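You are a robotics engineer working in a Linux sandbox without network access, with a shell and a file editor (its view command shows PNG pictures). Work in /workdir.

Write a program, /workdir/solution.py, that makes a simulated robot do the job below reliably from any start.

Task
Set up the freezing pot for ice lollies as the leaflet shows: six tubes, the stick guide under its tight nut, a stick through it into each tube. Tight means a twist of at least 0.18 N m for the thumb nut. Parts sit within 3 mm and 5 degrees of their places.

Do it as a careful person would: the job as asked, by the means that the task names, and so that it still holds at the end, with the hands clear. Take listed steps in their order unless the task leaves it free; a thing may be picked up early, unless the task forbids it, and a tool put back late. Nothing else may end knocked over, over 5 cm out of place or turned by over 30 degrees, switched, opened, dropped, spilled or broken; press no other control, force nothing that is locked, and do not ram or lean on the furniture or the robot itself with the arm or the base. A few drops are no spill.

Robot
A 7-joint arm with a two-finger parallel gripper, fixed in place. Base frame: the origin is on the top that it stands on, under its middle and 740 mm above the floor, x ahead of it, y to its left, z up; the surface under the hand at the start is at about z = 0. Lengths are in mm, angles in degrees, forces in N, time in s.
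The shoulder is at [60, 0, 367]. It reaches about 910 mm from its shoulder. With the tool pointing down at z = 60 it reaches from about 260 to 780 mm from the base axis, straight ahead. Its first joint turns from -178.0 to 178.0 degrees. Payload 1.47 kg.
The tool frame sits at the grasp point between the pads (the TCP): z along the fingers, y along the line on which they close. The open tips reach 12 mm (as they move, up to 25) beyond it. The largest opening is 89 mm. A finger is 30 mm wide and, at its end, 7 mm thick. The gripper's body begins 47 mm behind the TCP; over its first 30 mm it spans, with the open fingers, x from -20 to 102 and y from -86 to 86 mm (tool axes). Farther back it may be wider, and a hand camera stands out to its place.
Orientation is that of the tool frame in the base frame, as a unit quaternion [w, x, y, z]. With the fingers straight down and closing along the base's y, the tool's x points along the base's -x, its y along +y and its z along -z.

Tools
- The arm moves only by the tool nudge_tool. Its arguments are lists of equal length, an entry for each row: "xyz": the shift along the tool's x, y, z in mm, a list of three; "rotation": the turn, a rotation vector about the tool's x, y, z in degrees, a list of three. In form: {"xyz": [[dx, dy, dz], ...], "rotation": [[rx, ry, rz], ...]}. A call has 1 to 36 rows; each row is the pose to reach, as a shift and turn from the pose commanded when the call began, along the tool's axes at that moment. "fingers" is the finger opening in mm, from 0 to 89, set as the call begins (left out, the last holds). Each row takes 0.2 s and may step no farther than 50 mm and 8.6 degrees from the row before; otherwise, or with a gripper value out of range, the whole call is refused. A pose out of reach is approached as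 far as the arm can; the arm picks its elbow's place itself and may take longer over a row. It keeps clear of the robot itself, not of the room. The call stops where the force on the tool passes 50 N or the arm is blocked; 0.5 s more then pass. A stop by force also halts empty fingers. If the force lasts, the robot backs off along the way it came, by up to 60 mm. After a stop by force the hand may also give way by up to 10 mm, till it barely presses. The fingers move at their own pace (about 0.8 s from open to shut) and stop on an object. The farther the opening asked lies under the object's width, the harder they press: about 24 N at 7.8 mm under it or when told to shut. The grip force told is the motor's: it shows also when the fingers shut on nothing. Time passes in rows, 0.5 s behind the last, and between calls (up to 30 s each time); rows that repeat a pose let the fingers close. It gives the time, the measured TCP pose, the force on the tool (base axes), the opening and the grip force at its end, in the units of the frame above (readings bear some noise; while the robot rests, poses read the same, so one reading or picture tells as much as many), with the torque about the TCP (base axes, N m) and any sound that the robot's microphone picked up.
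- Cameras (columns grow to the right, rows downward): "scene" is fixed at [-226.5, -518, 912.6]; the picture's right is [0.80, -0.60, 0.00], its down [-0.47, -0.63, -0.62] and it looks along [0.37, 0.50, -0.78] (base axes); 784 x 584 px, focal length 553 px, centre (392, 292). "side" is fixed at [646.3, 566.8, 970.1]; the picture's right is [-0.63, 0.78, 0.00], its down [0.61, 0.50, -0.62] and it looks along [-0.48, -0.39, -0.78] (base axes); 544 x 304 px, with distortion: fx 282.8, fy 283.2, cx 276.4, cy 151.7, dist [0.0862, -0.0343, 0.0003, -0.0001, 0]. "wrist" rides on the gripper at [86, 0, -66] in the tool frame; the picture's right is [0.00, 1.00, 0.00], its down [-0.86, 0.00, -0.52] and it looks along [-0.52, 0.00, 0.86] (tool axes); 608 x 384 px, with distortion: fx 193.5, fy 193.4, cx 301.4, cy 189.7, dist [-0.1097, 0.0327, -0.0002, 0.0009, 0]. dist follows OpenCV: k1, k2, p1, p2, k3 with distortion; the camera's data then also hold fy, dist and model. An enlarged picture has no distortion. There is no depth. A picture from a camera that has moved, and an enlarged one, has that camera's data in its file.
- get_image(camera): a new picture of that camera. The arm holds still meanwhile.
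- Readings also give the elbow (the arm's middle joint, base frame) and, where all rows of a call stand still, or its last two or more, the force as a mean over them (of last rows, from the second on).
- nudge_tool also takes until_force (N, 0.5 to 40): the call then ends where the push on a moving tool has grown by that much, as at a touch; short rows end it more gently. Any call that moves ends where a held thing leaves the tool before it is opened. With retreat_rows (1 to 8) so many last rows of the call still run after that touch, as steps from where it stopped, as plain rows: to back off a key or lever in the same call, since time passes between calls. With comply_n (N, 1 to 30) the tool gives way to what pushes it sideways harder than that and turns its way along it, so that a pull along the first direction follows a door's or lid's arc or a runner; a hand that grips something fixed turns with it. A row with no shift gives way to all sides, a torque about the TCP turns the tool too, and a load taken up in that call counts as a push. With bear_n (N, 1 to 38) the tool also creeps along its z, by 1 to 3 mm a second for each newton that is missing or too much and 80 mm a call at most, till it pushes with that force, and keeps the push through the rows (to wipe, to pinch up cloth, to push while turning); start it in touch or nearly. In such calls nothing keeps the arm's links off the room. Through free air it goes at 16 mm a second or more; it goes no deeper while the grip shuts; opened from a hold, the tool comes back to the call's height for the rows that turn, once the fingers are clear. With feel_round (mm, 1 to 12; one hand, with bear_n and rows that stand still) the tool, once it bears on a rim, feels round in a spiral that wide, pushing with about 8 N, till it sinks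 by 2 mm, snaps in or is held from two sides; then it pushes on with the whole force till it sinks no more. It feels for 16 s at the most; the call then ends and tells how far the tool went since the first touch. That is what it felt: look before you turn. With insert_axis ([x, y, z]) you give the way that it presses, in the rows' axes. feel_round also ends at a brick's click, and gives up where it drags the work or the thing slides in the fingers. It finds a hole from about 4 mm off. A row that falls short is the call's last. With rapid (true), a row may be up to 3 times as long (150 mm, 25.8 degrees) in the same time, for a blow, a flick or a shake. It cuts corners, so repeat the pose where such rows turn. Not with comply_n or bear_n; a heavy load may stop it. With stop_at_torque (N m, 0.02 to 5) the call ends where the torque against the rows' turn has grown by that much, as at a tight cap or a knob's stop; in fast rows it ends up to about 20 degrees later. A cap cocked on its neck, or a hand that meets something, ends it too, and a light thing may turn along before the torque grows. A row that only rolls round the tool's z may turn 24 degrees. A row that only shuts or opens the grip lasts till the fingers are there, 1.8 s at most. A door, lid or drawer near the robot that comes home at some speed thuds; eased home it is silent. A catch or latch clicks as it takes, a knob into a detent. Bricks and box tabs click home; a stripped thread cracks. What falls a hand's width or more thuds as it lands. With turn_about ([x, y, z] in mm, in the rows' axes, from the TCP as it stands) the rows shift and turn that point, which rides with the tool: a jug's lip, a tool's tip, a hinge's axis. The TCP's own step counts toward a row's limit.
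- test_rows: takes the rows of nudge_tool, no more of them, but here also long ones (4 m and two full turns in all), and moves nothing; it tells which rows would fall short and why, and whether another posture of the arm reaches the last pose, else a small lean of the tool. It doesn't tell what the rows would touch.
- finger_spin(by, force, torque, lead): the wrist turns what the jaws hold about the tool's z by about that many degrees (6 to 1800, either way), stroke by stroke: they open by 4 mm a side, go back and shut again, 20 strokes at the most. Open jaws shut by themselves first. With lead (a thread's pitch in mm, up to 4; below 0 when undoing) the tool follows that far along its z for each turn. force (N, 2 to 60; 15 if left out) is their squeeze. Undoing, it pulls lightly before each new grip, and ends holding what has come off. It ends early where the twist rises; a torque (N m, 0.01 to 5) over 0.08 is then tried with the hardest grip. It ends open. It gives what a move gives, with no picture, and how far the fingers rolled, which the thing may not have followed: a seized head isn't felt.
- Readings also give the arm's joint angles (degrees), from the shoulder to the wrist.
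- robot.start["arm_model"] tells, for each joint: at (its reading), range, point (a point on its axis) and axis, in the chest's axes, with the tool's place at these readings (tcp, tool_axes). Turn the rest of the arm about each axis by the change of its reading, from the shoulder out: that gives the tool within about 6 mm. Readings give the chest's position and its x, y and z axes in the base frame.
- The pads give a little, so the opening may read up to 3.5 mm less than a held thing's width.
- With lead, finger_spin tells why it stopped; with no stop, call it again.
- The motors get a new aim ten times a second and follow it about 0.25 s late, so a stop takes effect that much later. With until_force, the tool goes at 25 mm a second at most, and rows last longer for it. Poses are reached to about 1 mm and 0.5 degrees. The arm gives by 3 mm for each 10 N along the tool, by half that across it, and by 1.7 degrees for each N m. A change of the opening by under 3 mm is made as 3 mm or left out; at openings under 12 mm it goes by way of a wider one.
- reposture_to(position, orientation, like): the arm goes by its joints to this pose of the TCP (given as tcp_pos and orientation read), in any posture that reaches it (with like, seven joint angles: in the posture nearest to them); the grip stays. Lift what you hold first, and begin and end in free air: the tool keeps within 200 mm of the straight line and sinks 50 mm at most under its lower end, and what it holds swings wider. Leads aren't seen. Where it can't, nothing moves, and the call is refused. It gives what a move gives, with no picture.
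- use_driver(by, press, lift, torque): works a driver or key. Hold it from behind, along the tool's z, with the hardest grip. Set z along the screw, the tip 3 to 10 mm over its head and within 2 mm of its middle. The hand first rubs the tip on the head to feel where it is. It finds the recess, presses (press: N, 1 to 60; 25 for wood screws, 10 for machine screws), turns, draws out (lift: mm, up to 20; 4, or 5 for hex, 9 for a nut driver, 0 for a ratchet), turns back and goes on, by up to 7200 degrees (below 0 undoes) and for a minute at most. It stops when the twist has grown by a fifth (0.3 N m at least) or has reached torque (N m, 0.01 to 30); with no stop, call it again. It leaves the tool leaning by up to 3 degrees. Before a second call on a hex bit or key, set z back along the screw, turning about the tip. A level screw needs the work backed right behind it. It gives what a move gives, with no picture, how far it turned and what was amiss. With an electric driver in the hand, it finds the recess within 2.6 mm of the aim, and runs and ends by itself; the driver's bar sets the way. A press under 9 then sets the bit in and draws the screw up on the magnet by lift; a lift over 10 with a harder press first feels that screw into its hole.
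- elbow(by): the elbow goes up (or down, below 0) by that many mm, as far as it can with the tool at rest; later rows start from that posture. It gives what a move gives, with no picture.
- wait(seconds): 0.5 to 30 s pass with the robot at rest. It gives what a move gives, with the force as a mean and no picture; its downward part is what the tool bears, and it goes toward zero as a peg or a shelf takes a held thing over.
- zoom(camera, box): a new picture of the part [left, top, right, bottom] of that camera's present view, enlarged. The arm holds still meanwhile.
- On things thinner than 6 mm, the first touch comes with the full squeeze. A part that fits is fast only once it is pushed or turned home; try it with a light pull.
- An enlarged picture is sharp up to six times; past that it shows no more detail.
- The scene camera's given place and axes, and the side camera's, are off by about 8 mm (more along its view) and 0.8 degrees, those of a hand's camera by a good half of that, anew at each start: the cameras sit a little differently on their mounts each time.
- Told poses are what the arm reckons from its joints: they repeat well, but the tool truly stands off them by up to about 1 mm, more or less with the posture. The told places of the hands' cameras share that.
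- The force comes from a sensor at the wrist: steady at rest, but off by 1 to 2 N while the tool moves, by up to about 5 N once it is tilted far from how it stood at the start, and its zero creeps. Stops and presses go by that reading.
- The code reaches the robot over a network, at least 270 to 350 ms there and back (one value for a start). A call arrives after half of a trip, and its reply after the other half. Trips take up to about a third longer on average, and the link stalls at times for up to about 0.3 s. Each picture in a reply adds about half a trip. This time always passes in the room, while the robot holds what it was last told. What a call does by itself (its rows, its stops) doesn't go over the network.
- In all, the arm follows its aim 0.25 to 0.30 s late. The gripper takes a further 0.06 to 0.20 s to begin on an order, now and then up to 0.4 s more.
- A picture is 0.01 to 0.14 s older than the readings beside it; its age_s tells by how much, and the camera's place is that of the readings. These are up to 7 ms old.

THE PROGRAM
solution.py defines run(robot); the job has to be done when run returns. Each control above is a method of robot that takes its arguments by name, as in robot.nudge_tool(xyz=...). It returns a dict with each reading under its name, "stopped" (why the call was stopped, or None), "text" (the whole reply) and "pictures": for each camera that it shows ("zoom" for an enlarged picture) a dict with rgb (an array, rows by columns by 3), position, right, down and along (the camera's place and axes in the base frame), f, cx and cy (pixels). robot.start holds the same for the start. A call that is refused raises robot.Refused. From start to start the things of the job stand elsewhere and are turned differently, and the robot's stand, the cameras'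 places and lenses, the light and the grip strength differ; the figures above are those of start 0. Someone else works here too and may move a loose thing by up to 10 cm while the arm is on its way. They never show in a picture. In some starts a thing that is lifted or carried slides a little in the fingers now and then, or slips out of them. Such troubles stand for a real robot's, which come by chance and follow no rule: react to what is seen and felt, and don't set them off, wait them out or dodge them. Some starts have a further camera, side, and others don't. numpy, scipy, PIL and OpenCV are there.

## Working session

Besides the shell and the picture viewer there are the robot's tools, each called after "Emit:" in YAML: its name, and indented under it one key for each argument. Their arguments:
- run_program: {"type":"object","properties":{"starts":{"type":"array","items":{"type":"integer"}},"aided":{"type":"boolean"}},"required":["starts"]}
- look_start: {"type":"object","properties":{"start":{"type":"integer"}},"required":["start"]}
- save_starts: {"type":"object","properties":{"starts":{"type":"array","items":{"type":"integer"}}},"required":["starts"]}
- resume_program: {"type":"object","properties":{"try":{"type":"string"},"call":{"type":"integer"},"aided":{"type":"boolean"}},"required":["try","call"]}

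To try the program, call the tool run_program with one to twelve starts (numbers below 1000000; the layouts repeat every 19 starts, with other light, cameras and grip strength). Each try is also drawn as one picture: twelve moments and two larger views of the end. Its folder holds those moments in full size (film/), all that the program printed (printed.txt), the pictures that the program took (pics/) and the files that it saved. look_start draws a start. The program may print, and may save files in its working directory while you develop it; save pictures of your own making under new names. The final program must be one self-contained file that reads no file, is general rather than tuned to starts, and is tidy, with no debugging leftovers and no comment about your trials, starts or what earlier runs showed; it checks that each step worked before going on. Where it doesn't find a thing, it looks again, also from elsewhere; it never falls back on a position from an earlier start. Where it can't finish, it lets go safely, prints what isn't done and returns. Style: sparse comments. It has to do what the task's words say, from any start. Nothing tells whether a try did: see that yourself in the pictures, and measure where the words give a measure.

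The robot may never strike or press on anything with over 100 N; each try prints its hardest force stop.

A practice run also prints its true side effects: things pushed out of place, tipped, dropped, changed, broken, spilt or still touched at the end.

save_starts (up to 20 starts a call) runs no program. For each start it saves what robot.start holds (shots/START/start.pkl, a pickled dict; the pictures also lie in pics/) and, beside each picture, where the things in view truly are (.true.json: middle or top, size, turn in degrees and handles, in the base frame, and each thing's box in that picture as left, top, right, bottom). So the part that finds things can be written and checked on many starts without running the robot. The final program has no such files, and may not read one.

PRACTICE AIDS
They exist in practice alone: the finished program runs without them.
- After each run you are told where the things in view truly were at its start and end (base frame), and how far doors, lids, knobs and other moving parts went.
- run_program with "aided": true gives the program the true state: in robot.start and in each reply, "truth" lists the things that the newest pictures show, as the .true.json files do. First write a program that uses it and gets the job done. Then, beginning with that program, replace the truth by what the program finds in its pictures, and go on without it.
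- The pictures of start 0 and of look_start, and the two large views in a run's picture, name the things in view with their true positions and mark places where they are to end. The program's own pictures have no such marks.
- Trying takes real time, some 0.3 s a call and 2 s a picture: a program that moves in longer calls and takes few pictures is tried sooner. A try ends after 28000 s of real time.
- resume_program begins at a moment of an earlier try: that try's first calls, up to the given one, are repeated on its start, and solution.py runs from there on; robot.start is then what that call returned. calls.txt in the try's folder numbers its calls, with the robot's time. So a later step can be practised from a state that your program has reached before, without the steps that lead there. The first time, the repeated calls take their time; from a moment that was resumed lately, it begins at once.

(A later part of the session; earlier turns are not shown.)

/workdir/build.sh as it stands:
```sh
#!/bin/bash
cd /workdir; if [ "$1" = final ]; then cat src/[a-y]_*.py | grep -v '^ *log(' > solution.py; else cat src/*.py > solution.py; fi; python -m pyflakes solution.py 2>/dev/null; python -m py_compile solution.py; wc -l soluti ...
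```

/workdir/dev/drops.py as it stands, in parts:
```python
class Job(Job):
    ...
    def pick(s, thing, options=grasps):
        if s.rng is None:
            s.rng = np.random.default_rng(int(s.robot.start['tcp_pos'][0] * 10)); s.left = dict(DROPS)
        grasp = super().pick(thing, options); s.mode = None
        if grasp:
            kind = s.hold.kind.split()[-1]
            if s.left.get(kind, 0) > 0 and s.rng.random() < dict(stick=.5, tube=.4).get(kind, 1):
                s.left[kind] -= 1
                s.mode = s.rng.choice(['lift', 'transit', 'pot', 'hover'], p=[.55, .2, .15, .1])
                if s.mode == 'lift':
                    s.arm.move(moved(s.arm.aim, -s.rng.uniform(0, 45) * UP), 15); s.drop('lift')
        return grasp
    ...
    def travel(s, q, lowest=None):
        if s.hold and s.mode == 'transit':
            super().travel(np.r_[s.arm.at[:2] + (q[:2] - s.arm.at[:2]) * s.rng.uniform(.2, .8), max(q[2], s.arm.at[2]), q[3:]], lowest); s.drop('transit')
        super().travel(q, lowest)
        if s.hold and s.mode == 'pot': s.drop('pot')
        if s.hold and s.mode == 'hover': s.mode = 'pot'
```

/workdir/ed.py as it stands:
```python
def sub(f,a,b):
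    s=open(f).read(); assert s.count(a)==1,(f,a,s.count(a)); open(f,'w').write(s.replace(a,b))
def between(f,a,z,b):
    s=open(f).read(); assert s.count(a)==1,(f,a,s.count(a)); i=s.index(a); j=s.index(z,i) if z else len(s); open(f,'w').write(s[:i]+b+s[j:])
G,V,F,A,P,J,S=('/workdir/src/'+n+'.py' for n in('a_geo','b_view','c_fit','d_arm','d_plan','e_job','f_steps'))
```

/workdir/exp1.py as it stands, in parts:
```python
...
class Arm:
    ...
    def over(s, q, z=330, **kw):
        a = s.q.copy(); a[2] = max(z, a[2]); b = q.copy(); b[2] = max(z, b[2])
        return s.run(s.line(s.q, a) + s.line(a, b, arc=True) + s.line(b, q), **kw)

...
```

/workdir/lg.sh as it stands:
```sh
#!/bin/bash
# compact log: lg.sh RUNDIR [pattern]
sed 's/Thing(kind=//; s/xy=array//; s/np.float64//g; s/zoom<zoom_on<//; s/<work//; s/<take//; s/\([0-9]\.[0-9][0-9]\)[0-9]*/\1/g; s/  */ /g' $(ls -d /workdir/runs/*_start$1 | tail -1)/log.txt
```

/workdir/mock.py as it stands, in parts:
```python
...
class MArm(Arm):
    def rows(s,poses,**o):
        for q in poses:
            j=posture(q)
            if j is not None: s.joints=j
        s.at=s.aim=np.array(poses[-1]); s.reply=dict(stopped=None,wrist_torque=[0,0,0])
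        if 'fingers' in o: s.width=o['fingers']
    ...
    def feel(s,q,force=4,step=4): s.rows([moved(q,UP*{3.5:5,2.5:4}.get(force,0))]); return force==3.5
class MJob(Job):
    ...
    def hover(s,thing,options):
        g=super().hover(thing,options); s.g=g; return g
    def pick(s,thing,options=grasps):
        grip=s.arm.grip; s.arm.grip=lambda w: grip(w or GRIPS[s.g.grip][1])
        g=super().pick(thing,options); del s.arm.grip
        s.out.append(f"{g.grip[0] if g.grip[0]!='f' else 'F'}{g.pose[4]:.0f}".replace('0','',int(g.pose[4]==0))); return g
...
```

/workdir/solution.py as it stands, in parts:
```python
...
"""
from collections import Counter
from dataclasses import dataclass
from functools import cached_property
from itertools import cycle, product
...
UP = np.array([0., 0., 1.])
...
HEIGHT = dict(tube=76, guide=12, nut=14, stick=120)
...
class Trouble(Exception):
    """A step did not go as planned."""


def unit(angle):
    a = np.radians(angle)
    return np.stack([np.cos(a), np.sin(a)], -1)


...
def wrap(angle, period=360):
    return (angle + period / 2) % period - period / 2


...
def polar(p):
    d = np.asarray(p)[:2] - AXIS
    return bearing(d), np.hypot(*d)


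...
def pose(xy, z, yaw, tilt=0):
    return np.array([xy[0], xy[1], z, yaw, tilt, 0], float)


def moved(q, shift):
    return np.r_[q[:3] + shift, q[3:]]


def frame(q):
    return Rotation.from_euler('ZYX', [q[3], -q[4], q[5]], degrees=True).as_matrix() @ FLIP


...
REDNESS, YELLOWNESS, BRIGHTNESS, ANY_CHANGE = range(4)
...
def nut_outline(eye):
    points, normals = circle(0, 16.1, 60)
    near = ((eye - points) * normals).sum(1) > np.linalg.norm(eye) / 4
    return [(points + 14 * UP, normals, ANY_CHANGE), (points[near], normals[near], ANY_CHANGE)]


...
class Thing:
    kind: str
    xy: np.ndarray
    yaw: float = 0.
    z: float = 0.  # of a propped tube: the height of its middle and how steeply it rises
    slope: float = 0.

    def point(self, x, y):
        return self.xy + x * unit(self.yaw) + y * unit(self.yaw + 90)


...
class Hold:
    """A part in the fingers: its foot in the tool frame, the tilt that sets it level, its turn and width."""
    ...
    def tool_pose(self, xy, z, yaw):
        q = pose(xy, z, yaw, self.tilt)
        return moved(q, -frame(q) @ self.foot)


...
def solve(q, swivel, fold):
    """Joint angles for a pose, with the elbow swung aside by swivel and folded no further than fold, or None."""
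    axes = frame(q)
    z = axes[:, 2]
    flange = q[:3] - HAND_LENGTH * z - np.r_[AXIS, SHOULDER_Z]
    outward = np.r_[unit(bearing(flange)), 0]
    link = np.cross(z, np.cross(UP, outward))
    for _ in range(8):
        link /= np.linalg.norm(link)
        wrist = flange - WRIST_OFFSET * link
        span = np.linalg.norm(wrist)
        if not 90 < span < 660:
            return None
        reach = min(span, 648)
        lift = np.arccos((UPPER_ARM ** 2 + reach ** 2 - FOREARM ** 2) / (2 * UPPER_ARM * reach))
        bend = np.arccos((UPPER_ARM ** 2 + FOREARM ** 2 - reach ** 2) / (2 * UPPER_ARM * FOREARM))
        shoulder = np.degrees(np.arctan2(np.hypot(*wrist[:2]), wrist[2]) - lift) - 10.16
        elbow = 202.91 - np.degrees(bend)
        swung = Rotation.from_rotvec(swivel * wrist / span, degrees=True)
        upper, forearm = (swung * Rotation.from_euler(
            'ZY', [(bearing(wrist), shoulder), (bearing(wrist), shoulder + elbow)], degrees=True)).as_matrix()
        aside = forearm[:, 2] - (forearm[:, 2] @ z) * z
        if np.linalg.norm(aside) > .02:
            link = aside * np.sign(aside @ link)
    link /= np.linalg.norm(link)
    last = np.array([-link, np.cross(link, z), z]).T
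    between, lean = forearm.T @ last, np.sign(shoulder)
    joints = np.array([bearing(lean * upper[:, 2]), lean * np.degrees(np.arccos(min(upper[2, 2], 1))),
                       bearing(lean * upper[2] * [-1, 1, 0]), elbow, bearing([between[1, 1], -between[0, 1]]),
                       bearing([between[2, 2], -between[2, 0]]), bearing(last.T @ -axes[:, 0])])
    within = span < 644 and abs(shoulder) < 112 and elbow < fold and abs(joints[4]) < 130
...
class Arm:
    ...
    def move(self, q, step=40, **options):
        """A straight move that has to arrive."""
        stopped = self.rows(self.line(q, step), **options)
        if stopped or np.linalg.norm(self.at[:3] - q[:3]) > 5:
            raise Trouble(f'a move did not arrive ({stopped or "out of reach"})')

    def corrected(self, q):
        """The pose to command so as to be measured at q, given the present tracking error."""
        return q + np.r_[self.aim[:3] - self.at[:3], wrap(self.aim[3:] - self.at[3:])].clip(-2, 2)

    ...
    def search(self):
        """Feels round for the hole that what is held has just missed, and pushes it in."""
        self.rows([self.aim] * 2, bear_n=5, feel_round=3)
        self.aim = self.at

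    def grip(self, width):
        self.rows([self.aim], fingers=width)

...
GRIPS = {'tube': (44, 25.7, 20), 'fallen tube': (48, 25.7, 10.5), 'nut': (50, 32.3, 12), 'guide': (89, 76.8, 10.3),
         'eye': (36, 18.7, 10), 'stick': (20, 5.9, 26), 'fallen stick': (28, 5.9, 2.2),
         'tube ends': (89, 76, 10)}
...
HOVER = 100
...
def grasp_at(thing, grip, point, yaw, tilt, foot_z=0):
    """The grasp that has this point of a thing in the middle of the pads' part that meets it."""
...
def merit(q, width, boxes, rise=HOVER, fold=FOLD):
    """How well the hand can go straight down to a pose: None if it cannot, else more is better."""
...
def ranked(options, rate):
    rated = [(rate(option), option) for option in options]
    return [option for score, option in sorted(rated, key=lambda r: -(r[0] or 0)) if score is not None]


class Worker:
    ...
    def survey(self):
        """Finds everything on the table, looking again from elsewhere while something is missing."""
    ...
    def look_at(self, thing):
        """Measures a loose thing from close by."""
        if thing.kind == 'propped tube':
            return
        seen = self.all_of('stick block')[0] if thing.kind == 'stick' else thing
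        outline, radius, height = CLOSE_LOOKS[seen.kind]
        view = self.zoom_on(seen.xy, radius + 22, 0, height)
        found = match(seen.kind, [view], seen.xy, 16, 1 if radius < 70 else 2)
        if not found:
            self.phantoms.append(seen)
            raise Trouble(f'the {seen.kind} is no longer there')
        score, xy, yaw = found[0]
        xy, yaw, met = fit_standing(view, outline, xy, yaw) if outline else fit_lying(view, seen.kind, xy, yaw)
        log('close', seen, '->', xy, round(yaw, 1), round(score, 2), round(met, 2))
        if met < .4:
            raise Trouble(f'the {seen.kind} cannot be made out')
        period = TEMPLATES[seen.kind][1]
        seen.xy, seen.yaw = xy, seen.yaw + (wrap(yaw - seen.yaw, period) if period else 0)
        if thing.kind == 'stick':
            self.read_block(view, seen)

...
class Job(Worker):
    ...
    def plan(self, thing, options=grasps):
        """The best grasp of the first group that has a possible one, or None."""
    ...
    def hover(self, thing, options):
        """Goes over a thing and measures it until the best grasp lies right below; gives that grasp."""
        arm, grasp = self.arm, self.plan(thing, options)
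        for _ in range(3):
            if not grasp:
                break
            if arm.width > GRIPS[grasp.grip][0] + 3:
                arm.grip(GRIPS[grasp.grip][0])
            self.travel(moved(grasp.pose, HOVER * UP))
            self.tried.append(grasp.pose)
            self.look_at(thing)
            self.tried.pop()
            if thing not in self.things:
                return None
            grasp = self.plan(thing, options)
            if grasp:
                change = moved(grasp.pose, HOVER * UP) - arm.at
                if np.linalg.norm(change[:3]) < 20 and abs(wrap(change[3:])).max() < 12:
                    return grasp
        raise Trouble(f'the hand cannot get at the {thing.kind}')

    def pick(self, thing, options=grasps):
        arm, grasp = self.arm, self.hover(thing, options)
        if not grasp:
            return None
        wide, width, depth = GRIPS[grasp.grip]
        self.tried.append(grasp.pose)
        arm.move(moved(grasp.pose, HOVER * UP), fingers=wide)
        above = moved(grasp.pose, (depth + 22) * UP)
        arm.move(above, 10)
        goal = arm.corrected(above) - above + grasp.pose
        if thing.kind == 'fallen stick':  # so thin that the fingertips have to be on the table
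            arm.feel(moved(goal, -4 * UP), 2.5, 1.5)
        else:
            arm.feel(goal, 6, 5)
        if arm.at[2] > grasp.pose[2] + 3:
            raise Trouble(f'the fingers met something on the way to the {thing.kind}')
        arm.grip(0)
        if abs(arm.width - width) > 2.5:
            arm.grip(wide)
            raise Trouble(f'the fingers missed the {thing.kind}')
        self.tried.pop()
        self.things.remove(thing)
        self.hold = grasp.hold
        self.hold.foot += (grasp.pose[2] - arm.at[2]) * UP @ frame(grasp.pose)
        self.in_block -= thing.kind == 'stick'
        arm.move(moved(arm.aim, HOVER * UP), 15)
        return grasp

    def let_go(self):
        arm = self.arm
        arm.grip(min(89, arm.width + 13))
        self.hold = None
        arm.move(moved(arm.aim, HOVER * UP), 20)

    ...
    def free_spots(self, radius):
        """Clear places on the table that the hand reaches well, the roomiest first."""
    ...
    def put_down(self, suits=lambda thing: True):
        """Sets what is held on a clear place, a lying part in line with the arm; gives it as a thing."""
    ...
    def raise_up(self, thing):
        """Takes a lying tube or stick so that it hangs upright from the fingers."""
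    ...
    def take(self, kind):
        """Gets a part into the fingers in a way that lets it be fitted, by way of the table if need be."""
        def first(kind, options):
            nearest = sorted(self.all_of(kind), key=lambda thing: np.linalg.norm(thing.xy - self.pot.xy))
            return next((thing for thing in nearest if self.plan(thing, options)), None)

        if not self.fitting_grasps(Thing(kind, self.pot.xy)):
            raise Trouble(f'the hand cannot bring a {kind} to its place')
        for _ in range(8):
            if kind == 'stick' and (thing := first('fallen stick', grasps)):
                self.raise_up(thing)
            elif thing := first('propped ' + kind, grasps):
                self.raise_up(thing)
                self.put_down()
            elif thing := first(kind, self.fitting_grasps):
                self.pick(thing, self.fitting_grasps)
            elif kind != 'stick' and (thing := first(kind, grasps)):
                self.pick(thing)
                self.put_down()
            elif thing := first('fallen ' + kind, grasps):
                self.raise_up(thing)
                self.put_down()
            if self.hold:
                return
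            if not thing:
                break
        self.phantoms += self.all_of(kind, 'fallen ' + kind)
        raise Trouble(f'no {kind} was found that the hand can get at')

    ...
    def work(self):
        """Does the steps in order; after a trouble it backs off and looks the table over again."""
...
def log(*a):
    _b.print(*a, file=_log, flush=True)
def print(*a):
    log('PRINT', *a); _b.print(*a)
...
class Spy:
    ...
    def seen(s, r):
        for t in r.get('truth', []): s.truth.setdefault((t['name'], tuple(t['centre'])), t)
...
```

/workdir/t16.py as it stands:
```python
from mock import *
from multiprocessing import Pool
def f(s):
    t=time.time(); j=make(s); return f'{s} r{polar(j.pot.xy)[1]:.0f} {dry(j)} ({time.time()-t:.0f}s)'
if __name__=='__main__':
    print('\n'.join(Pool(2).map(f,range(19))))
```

```bash
cd /workdir && cp -r src /tmp/src_bak_027 && cat > /tmp/e1.py <<'EOF'
from ed import *
sub(G,'from collections import Counter\n','from collections import Counter\nfrom contextlib import suppress\n')
sub(G,'''    """A step did not go as planned."""
''','''    """A step did not go as planned."""


class NoGrasp(Trouble):
    """Seen from close by, a part cannot be taken as planned."""
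''')
sub(A,'''    slope: float = 0.

''','''    slope: float = 0.
    doubtful: bool = False

''')
sub(A,'''        """Feels round for the hole that what is held has just missed, and pushes it in."""
        self.rows([self.aim] * 2, bear_n=5, feel_round=3)''','''        """Feels round for the hole that what is held has just missed, and pushes it in."""
        self.rows([self.aim] * 2, bear_n=5, feel_round=3, insert_axis=(-UP @ frame(self.aim)).tolist())''')
sub(J,'''        seen.xy, seen.yaw = xy, seen.yaw + (wrap(yaw - seen.yaw, period) if period else 0)
''','''        seen.xy, seen.yaw, seen.doubtful = xy, seen.yaw + (wrap(yaw - seen.yaw, period) if period else 0), met < .8
''')
sub(S,'''            if thing not in self.things:
                return None
            grasp = self.plan(thing, options)
''','''            grasp = thing in self.things and self.plan(thing, options)
''')
sub(S,'''        raise Trouble(f'the hand cannot get at the {thing.kind}')

    def pick(self, thing, options=grasps):
        arm, grasp = self.arm, self.hover(thing, options)
        if not grasp:
            return None
''','''        raise NoGrasp(f'the hand cannot get at the {thing.kind}')

    def check_nut(self, nut, q):
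        """Pinches the air over a nut; one that is caught that way stands on its edge and is pushed over."""
        arm, boxes = self.arm, self.boxes(nut)
        arm.feel(q, 6, 5)
        arm.grip(0)
        caught = arm.width
        if caught < 3:
            return arm.grip(GRIPS['nut'][0])
        if caught < HEIGHT['nut'] + 3:
            arm.grip(caught + 13)
            ends = [moved(q, np.r_[28 * unit(q[3] + side), 0]) for side in (90, -90)]
            for end in ranked(ends, lambda end: merit(moved(end, -20 * UP), 27, boxes) or 0)[:1]:
                arm.feel(end)
        raise Trouble('the nut stood on its edge')

    def pick(self, thing, options=grasps):
        arm, grasp = self.arm, self.hover(thing, options)
''')
sub(S,'''        goal = arm.corrected(above) - above + grasp.pose
''','''        goal = arm.corrected(above) - above + grasp.pose
        if thing.kind == 'nut' and thing.doubtful:
            self.check_nut(thing, moved(goal, 20 * UP))
''')
sub(S,'''        arm.move(moved(arm.aim, HOVER * UP), 15)
        return grasp
''','''        arm.move(moved(arm.aim, HOVER * UP), 15)
''')
between(S,"        for _ in range(8):\n            if kind == 'stick' and","            if self.hold:\n                return\n",'''        for _ in range(8):
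            with suppress(NoGrasp):
                if kind == 'stick' and (thing := first('fallen stick', grasps)):
                    self.raise_up(thing)
                elif thing := first('propped ' + kind, grasps):
                    self.raise_up(thing)
                    self.put_down()
                elif thing := first(kind, self.fitting_grasps):
                    self.pick(thing, self.fitting_grasps)
                elif kind != 'stick' and (thing := first(kind, grasps)):
                    self.pick(thing)
                    self.put_down()
                elif thing := first('fallen ' + kind, grasps):
                    self.raise_up(thing)
                    self.put_down()
''')
sub('/workdir/mock.py',"g=super().pick(thing,options); del s.arm.grip","super().pick(thing,options); g=s.g; del s.arm.grip")
sub('/workdir/dev/drops.py',"grasp = super().pick(thing, options); s.mode = None","super().pick(thing, options); s.mode = None; grasp = True")
EOF
python /tmp/e1.py && cat > dev/edge.py <<'EOF'


def stand_nut(job, rng):
    arm = job.arm
    job.take('nut')
    nut = job.put_down()
    def opts(t):
        yield [grasp_at(t, 'nut', np.r_[t.xy, 14], y, 45) for y in range(0, 360, 10)]
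    job.pick(nut, opts)
    hold = job.hold; boxes = job.boxes()
    centre = hold.foot + 7 * UP @ frame(pose((0, 0), 0, 0, 45))
    h = Hold('nut', centre, -45)
    for xy in job.free_spots(60)[::3]:
        for turn in rng.permutation(np.arange(-170, 171, 10)):
            yaw = polar(xy)[0] + turn
            if merit(h.tool_pose(xy, 18, yaw), 46, boxes) is not None:
                job.travel(h.tool_pose(xy, 130, yaw)); arm.move(h.tool_pose(xy, 32, yaw), 10); arm.feel(h.tool_pose(xy, 12, yaw), 2, 2)
                log('STAGED edge', xy, yaw)
                job.let_go()
                return


def _run(robot):
    job = Job(robot)
    job.survey()
    stand_nut(job, np.random.default_rng(int(job.pot.xy[0])))
    done = []
    def step():
        job.take('nut'); job.put_down(); done.append(1)
    job.left_to_do = lambda: [] if done else [(step, 'nut')]
    job.work()
    print('done', done)
EOF
./build.sh && cat dev/edge.py >> solution.py && OMP_NUM_THREADS=1 python t16.py
```

```text
1603 solution.py
0 r334 t t10 t t t F F50 t g n-20 n T160 s s s s s s (17s)
1 r513 t t t t10 t t g n T160 s s s s s s (16s)
2 r542 t t t t t F-20 F50 t g n-20 n T160 s s10 s10 s10 s20 s20 (16s)
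3 r353 t t t t t t20 e g n T160 s s s s s s (15s)
4 r316 t t t t t t10 e g n T160 s s s s s s (16s)
5 r260 t10 t t t t t e g n T160 s10 s s s s s (18s)
6 r454 t t t t t10 t20 e g n T160 s s s s s s (15s)
7 r334 t t10 t t t t30 g n T160 s s s s s s (16s)
8 r342 t t t t t t g n-10 n T160 s s s s s s (16s)
9 r386 t t t t t t g n10 n T160 s s s s s s (16s)
10 r462 t t t10 t t t10 e g n T160 s s s s s s (16s)
11 r314 t t t t t t g n T160 s s s s s s (15s)
12 r364 t t t10 t t t g n T160 s s s s s s (15s)
13 r321 t t t t t t g n T160 s s s10 s s s (17s)
14 r215 t20 t10 t10 t t t10 g n T160 s20 s10 s10 s s s (16s)
15 r279 t t t t t t e-10 g n T160 s s s s s s (17s)
16 r428 t t t t t10 t g n T160 s s s-10 s s s10 (16s)
17 r290 t t t t t t g n-20 n T160 s s s s s s (17s)
18 r344 t t t t t t g n T160 s s s s s s (15s)
```

Emit:
run_program:
  starts: [95,104,98,103,102,99]
  aided: true

```text
start 95: the program ran to its end; ended at 82 s after 46 calls; force stops 0; side effects: none; picture: runs/027_start95/film.png
truly, at the start (base frame, mm): freezing pot middle [393.0, 31.0, 56.0], turned 169.0 degrees; lolly tube middle [499.0, 285.0, 38.0], turned -112.0 degrees; lolly tube middle [215.0, 125.0, 38.0], turned 127.0 degrees; lolly tube middle [168.0, 536.0, 38.0], turned 52.0 degrees; lolly tube middle [292.0, 226.0, 38.0], turned -58.0 degrees; lolly tube middle [104.0, 332.0, 13.0], turned 80.0 degrees; lolly tube middle [347.0, 198.0, 38.0], turned 94.0 degrees; stick guide middle [424.0, -226.0, 6.0], turned 90.0 degrees; bamboo stick middle [211.0, -402.0, 68.0], turned -96.0 degrees; bamboo stick middle [207.0, -446.0, 68.0], turned -96.0 degrees; bamboo stick middle [256.0, -407.0, 68.0], turned -96.0 degrees; bamboo stick middle [252.0, -450.0,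 68.0], turned -96.0 degrees; bamboo stick middle [301.0, -411.0, 68.0], turned -96.0 degrees; bamboo stick middle [297.0, -455.0, 68.0], turned -96.0 degrees; thumb nut middle [180.0, -27.0, 7.0], turned -96.0 degrees; leaflet middle [642.0, 126.0, 133.0], turned -90.0 degrees
truly, at the end (base frame, mm): freezing pot middle [393.0, 31.0, 56.0], turned 169.0 degrees; lolly tube middle [499.0, 285.0, 38.0], turned -112.0 degrees; lolly tube middle [215.0, 125.0, 38.0], turned 127.0 degrees; lolly tube middle [168.0, 536.0, 38.0], turned 52.0 degrees; lolly tube middle [292.0, 226.0, 38.0], turned -58.0 degrees; lolly tube middle [104.0, 332.0, 13.0], turned 80.0 degrees; lolly tube middle [347.0, 198.0, 38.0], turned 94.0 degrees; stick guide middle [424.0, -226.0, 6.0], turned 90.0 degrees; thumb nut middle [219.0, -88.0, 7.0], turned -98.0 degrees; tube block middle [233.0, 369.0, 16.0], turned -97.0 degrees; stick block middle [254.0, -429.0, 19.0], turned -96.0 degrees
CRASH 70, in take
    self.pick(thing)
    ~~~~~~~~~^^^^^^^
  File "solution.py", line 1222, in pick
    raise Trouble(f'the fingers missed the {thing.kind}')
<run_path>.Trouble: the fingers missed the nut

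start 104: the program ran to its end; ended at 76 s after 41 calls; force stops 0; side effects: none; picture: runs/027_start104/film.png
truly, at the start (base frame, mm): freezing pot middle [441.0, -64.0, 56.0], turned -26.0 degrees; lolly tube middle [431.0, 306.0, 38.0], turned -142.0 degrees; lolly tube middle [411.0, 364.0, 38.0], turned -90.0 degrees; lolly tube middle [508.0, 158.0, 38.0], turned -114.0 degrees; lolly tube middle [405.0, 209.0, 38.0], turned 42.0 degrees; lolly tube middle [451.0, 176.0, 38.0], turned -173.0 degrees; lolly tube middle [489.0, 276.0, 38.0], turned -161.0 degrees; stick guide middle [281.0, 156.0, 6.0], turned -25.0 degrees; bamboo stick middle [205.0, -226.0, 68.0], turned -107.0 degrees; bamboo stick middle [192.0, -268.0, 68.0], turned -107.0 degrees; bamboo stick middle [248.0, -239.0, 68.0], turned -107.0 degrees; bamboo stick middle [235.0, -281.0, 68.0], turned -107.0 degrees; bamboo stick middle [291.0, -252.0, 68.0], turned -107.0 degrees; bamboo stick middle [279.0, -294.0, 68.0], turned -107.0 degrees; thumb nut middle [730.0, 250.0, 7.0], turned 55.0 degrees; leaflet middle [650.0, -207.0, 133.0], turned -139.0 degrees
truly, at the end (base frame, mm): freezing pot middle [441.0, -64.0, 56.0], turned -26.0 degrees; lolly tube middle [431.0, 306.0, 38.0], turned -142.0 degrees; lolly tube middle [411.0, 364.0, 38.0], turned -90.0 degrees; lolly tube middle [508.0, 158.0, 38.0], turned -114.0 degrees; lolly tube middle [405.0, 209.0, 38.0], turned 42.0 degrees; lolly tube middle [451.0, 176.0, 38.0], turned -173.0 degrees; lolly tube middle [489.0, 276.0, 38.0], turned -161.0 degrees; stick guide middle [281.0, 156.0, 6.0], turned -25.0 degrees; bamboo stick middle [205.0, -226.0, 68.0], turned -107.0 degrees; bamboo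 stick middle [192.0, -268.0, 68.0], turned -107.0 degrees; bamboo stick middle [248.0, -239.0, 68.0], turned -107.0 degrees; bamboo stick middle [235.0, -281.0, 68.0], turned -107.0 degrees; bamboo stick middle [291.0, -252.0, 68.0], turned -107.0 degrees; thumb nut middle [730.0, 250.0, 7.0], turned 55.0 degrees; tube block middle [629.0, 304.0, 16.0], turned -135.0 degrees
CRASH ^^^^^^^^^^^^^^^^^^^^^^^^^^^^^^^^^^^^^^^^^^^^^^^^^^^^^^^^^
cv2.error: OpenCV(4.12.0) /io/opencv/modules/imgproc/src/imgwarp.cpp:1703: error: (-215:Assertion failed) !_map1.empty() in function 'remap'

start 98: the program ran to its end; ended at 96 s after 54 calls; force stops 0; side effects: none; picture: runs/027_start98/film.png
truly, at the start (base frame, mm): freezing pot middle [384.0, 139.0, 56.0], turned -4.0 degrees; lolly tube middle [650.0, 86.0, 38.0], turned 12.0 degrees; lolly tube middle [629.0, 15.0, 38.0], turned 67.0 degrees; lolly tube middle [600.0, 429.0, 38.0], turned -120.0 degrees; lolly tube middle [799.0, 188.0, 38.0], turned -125.0 degrees; lolly tube middle [540.0, 59.0, 38.0], turned -155.0 degrees; lolly tube middle [517.0, 394.0, 38.0], turned 32.0 degrees; stick guide middle [233.0, -26.0, 6.0], turned -135.0 degrees; bamboo stick middle [193.0, -299.0, 68.0], turned -112.0 degrees; bamboo stick middle [177.0, -340.0, 68.0], turned -112.0 degrees; bamboo stick middle [235.0, -316.0, 68.0], turned -112.0 degrees; bamboo stick middle [218.0, -357.0, 68.0], turned -112.0 degrees; bamboo stick middle [276.0, -333.0, 68.0], turned -112.0 degrees; bamboo stick middle [260.0, -374.0, 68.0], turned -112.0 degrees; thumb nut middle [513.0, 289.0, 7.0], turned -96.0 degrees; stick block middle [226.0, -336.0, 19.0], turned -112.0 degrees
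truly, at the end (base frame, mm): freezing pot middle [384.0, 139.0, 56.0], turned -4.0 degrees; lolly tube middle [650.0, 86.0, 38.0], turned 12.0 degrees; lolly tube middle [629.0, 15.0, 38.0], turned 67.0 degrees; lolly tube middle [600.0, 429.0, 38.0], turned -120.0 degrees; lolly tube middle [799.0, 188.0, 38.0], turned -125.0 degrees; lolly tube middle [540.0, 59.0, 38.0], turned -155.0 degrees; lolly tube middle [517.0, 394.0, 38.0], turned 32.0 degrees; stick guide middle [233.0, -26.0, 6.0], turned -135.0 degrees; bamboo stick middle [193.0, -299.0, 68.0], turned -112.0 degrees; bamboo stick middle [235.0, -316.0, 68.0], turned -112.0 degrees; bamboo stick middle [218.0, -357.0, 68.0], turned -112.0 degrees; bamboo stick middle [276.0, -333.0, 68.0], turned -112.0 degrees; bamboo stick middle [260.0, -374.0, 68.0], turned -112.0 degrees; thumb nut middle [443.0, -81.0, 7.0], turned -139.0 degrees; leaflet middle [665.0, -207.0, 133.0], turned -141.0 degrees; stick block middle [226.0, -336.0, 19.0], turned -112.0 degrees
CRASH ^^^^^^^^^^^^^^^^^^^^^^^^^^^^^^^^^^^^^^^^^^^^^^^^^^^^^^^^^
cv2.error: OpenCV(4.12.0) /io/opencv/modules/imgproc/src/imgwarp.cpp:1703: error: (-215:Assertion failed) !_map1.empty() in function 'remap'

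start 103: the program ran to its end; ended at 124 s after 67 calls; force stops 0; side effects: none; picture: runs/027_start103/film.png
truly, at the start (base frame, mm): freezing pot middle [382.0, 114.0, 56.0], turned -34.0 degrees; lolly tube middle [121.0, 342.0, 38.0], turned 133.0 degrees; lolly tube middle [226.0, 281.0, 38.0], turned 2.0 degrees; lolly tube middle [183.0, 569.0, 38.0], turned -89.0 degrees; lolly tube middle [322.0, 309.0, 38.0], turned -93.0 degrees; lolly tube middle [438.0, 457.0, 38.0], turned 138.0 degrees; lolly tube middle [401.0, 387.0, 38.0], turned 46.0 degrees; stick guide middle [245.0, -125.0, 6.0], turned -59.0 degrees; bamboo stick middle [183.0, -318.0, 68.0], turned -56.0 degrees; bamboo stick middle [207.0, -354.0, 68.0], turned -56.0 degrees; bamboo stick middle [220.0, -293.0, 68.0], turned -56.0 degrees; bamboo stick middle [245.0, -329.0, 68.0], turned -56.0 degrees; bamboo stick middle [258.0, -268.0, 68.0], turned -56.0 degrees; bamboo stick middle [282.0, -304.0, 68.0], turned -56.0 degrees; thumb nut middle [188.0, 196.0, 7.0], turned 100.0 degrees; stick block middle [232.0, -311.0, 19.0], turned -56.0 degrees
truly, at the end (base frame, mm): freezing pot middle [382.0, 114.0, 56.0], turned -34.0 degrees; lolly tube middle [121.0, 342.0, 38.0], turned 133.0 degrees; lolly tube middle [226.0, 281.0, 38.0], turned 2.0 degrees; lolly tube middle [183.0, 569.0, 38.0], turned -89.0 degrees; lolly tube middle [322.0, 309.0, 38.0], turned -93.0 degrees; lolly tube middle [438.0, 457.0, 38.0], turned 138.0 degrees; lolly tube middle [401.0, 387.0, 38.0], turned 46.0 degrees; stick guide middle [245.0, -125.0, 6.0], turned -59.0 degrees; bamboo stick middle [183.0, -318.0, 68.0], turned -56.0 degrees; bamboo stick middle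 [207.0, -354.0, 68.0], turned -56.0 degrees; bamboo stick middle [220.0, -293.0, 68.0], turned -56.0 degrees; bamboo stick middle [245.0, -329.0, 68.0], turned -56.0 degrees; bamboo stick middle [258.0, -268.0, 68.0], turned -56.0 degrees; bamboo stick middle [282.0, -304.0, 68.0], turned -56.0 degrees; thumb nut middle [43.0, 481.0, 7.0], turned 174.0 degrees; tube block middle [280.0, 460.0, 16.0], turned -90.0 degrees
CRASH ^^^^^^^^^^^^^^^^^^^^^^^^^^^^^^^^^^^^^^^^^^^^^^^^^^^^^^^^^
cv2.error: OpenCV(4.12.0) /io/opencv/modules/imgproc/src/imgwarp.cpp:1703: error: (-215:Assertion failed) !_map1.empty() in function 'remap'

start 102: the program ran to its end; ended at 95 s after 50 calls; force stops 0; side effects: none; picture: runs/027_start102/film.png
truly, at the start (base frame, mm): freezing pot middle [344.0, 175.0, 56.0], turned 89.0 degrees; lolly tube middle [209.0, 353.0, 38.0], turned -136.0 degrees; lolly tube middle [466.0, 704.0, 38.0], turned -161.0 degrees; lolly tube middle [325.0, 314.0, 38.0], turned 96.0 degrees; lolly tube middle [282.0, 388.0, 38.0], turned 99.0 degrees; lolly tube middle [177.0, 594.0, 38.0], turned 175.0 degrees; lolly tube middle [192.0, 154.0, 38.0], turned 24.0 degrees; stick guide middle [290.0, -53.0, 6.0], turned -92.0 degrees; bamboo stick middle [240.0, -192.0, 68.0], turned -96.0 degrees; bamboo stick middle [236.0, -236.0, 68.0], turned -96.0 degrees; bamboo stick middle [285.0, -197.0, 68.0], turned -96.0 degrees; bamboo stick middle [280.0, -240.0, 68.0], turned -96.0 degrees; bamboo stick middle [330.0, -201.0, 68.0], turned -96.0 degrees; bamboo stick middle [325.0, -245.0, 68.0], turned -96.0 degrees; thumb nut middle [117.0, 390.0, 7.0], turned -50.0 degrees; leaflet middle [575.0, 273.0, 133.0], turned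 -90.0 degrees
truly, at the end (base frame, mm): freezing pot middle [344.0, 175.0, 56.0], turned 89.0 degrees; lolly tube middle [209.0, 353.0, 38.0], turned -136.0 degrees; lolly tube middle [466.0, 704.0, 38.0], turned -161.0 degrees; lolly tube middle [325.0, 314.0, 38.0], turned 96.0 degrees; lolly tube middle [282.0, 388.0, 38.0], turned 99.0 degrees; lolly tube middle [177.0, 594.0, 38.0], turned 175.0 degrees; lolly tube middle [192.0, 154.0, 38.0], turned 24.0 degrees; stick guide middle [290.0, -53.0, 6.0], turned -92.0 degrees; bamboo stick middle [240.0, -192.0, 68.0], turned -96.0 degrees; bamboo stick middle [236.0, -236.0, 68.0], turned -96.0 degrees; bamboo stick middle [285.0, -197.0, 68.0], turned -96.0 degrees; bamboo stick middle [280.0, -240.0, 68.0], turned -96.0 degrees; bamboo stick middle [330.0, -201.0, 68.0], turned -96.0 degrees; bamboo stick middle [325.0, -245.0, 68.0], turned -96.0 degrees; thumb nut middle [75.0, 420.0, 7.0], turned -2.0 degrees; tube block middle [280.0, 560.0, 16.0], turned -90.0 degrees
CRASH ^^^^^^^^^^^^^^^^^^^^^^^^^^^^^^^^^^^^^^^^^^^^^^^^^^^^^^^^^
cv2.error: OpenCV(4.12.0) /io/opencv/modules/imgproc/src/imgwarp.cpp:1703: error: (-215:Assertion failed) !_map1.empty() in function 'remap'

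start 99: the program ran to its end; ended at 76 s after 43 calls; force stops 0; side effects: none; picture: runs/027_start99/film.png
truly, at the start (base frame, mm): freezing pot middle [308.0, 196.0, 56.0], turned -11.0 degrees; lolly tube middle [251.0, 355.0, 38.0], turned 45.0 degrees; lolly tube middle [58.0, 582.0, 38.0], turned 179.0 degrees; lolly tube middle [360.0, 680.0, 38.0], turned -118.0 degrees; lolly tube middle [278.0, 432.0, 38.0], turned -176.0 degrees; lolly tube middle [359.0, 415.0, 38.0], turned 149.0 degrees; lolly tube middle [118.0, 518.0, 38.0], turned -137.0 degrees; stick guide middle [241.0, -53.0, 6.0], turned -92.0 degrees; bamboo stick middle [245.0, -171.0, 68.0], turned -127.0 degrees; bamboo stick middle [219.0, -206.0, 68.0], turned -127.0 degrees; bamboo stick middle [281.0, -198.0, 68.0], turned -127.0 degrees; bamboo stick middle [255.0, -233.0, 68.0], turned -127.0 degrees; bamboo stick middle [317.0, -224.0, 68.0], turned -127.0 degrees; bamboo stick middle [291.0, -260.0, 68.0], turned -127.0 degrees; thumb nut middle [383.0, 542.0, 7.0], turned 167.0 degrees; tube block middle [280.0, 560.0, 16.0], turned -90.0 degrees
truly, at the end (base frame, mm): freezing pot middle [308.0, 196.0, 56.0], turned -11.0 degrees; lolly tube middle [251.0, 355.0, 38.0], turned 45.0 degrees; lolly tube middle [58.0, 582.0, 38.0], turned 179.0 degrees; lolly tube middle [360.0, 680.0, 38.0], turned -118.0 degrees; lolly tube middle [278.0, 432.0, 38.0], turned -176.0 degrees; lolly tube middle [359.0, 415.0, 38.0], turned 149.0 degrees; lolly tube middle [118.0, 518.0, 38.0], turned -137.0 degrees; stick guide middle [241.0, -53.0, 6.0], turned -92.0 degrees; bamboo stick middle [245.0, -171.0, 68.0], turned -127.0 degrees; bamboo stick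 middle [219.0, -206.0, 68.0], turned -127.0 degrees; bamboo stick middle [281.0, -198.0, 68.0], turned -127.0 degrees; bamboo stick middle [255.0, -233.0, 68.0], turned -127.0 degrees; bamboo stick middle [317.0, -224.0, 68.0], turned -127.0 degrees; bamboo stick middle [291.0, -260.0, 68.0], turned -127.0 degrees; thumb nut middle [479.0, 517.0, 7.0], turned 169.0 degrees; tube block middle [280.0, 560.0, 16.0], turned -90.0 degrees
CRASH ing_grasps)
    ~~~~~~~~~^^^^^^^^^^^^^^^^^^^^^^^^^^^^
  File "solution.py", line 1222, in pick
    raise Trouble(f'the fingers missed the {thing.kind}')
<run_path>.Trouble: the fingers missed the nut
```

```bash
cd /workdir && ./lg.sh 104 | tail -32 | cut -c1-200 | grep -v '^ *[~^]' ; cat > /tmp/e2.py <<'EOF'
from ed import *
sub(F,"    return [(points + 14 * UP, normals, ANY_CHANGE), (points[near], normals[near], ANY_CHANGE)]",
"    return [(np.vstack([points + 14 * UP, points[near]]), np.vstack([normals, normals[near]]), ANY_CHANGE)]")
between('/workdir/dev/edge.py','def _run(robot):',None,'''def _run(robot):
    job = Job(robot)
    rng = np.random.default_rng(int(robot.start['tcp_pos'][0]))
    done = []
    def first():
        stand_nut(job, rng); done.append(1); raise Trouble('staged')
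    def step():
        job.take('nut'); job.put_down(); done.append(1)
    job.left_to_do = lambda: [(first, 'stage'), (step, 'nut')][len(done):]
    job.work()
    print('done', done)
''')
EOF
python /tmp/e2.py; ./build.sh && cat dev/edge.py >> solution.py
```

```text
 File "solution.py", line 1370, in take
 self.pick(thing)
 File "solution.py", line 1204, in pick
 arm, grasp = self.arm, self.hover(thing, options)
 File "solution.py", line 1179, in hover
 self.look_at(thing)
 File "solution.py", line 1136, in look_at
 xy, yaw, met = fit_standing(view, outline, xy, yaw) if outline else fit_lying(view, seen.kind, xy, yaw)
 File "solution.py", line 423, in fit_standing
 x, met = fit([view], outline, lambda x: standing(x[:2], x[2], z), [*xy, yaw], [0, 0, .02], reaches)
 File "solution.py", line 409, in fit
 edges = [find_edges(view, outline, *placing(x), reach) for view in views]
 File "solution.py", line 387, in find_edges
 profiles = view.sample(view.rgb if channel == BRIGHTNESS else view.colour,
 points[:, None] + across[:, None] * outward[:, None])
 File "solution.py", line 132, in sample
 return cv2.remap(image, u[..., 0], u[..., 1], cv2.INTER_LINEAR, borderValue=(np.nan,) * 4)
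cv2.error: OpenCV(4.12.0) /io/opencv/modules/imgproc/src/imgwarp.cpp:1703: error: (-215:Assertion failed) !_map1.empty() in function 'remap'


PRINT CRASH ^^^^^^^^^^^^^^^^^^^^^^^^^^^^^^^^^^^^^^^^^^^^^^^^^^^^^^^^^
cv2.error: OpenCV(4.12.0) /io/opencv/modules/imgproc/src/imgwarp.cpp:1703: error: (-215:Assertion failed) !_map1.empty() in function 'remap'


1603 solution.py
```

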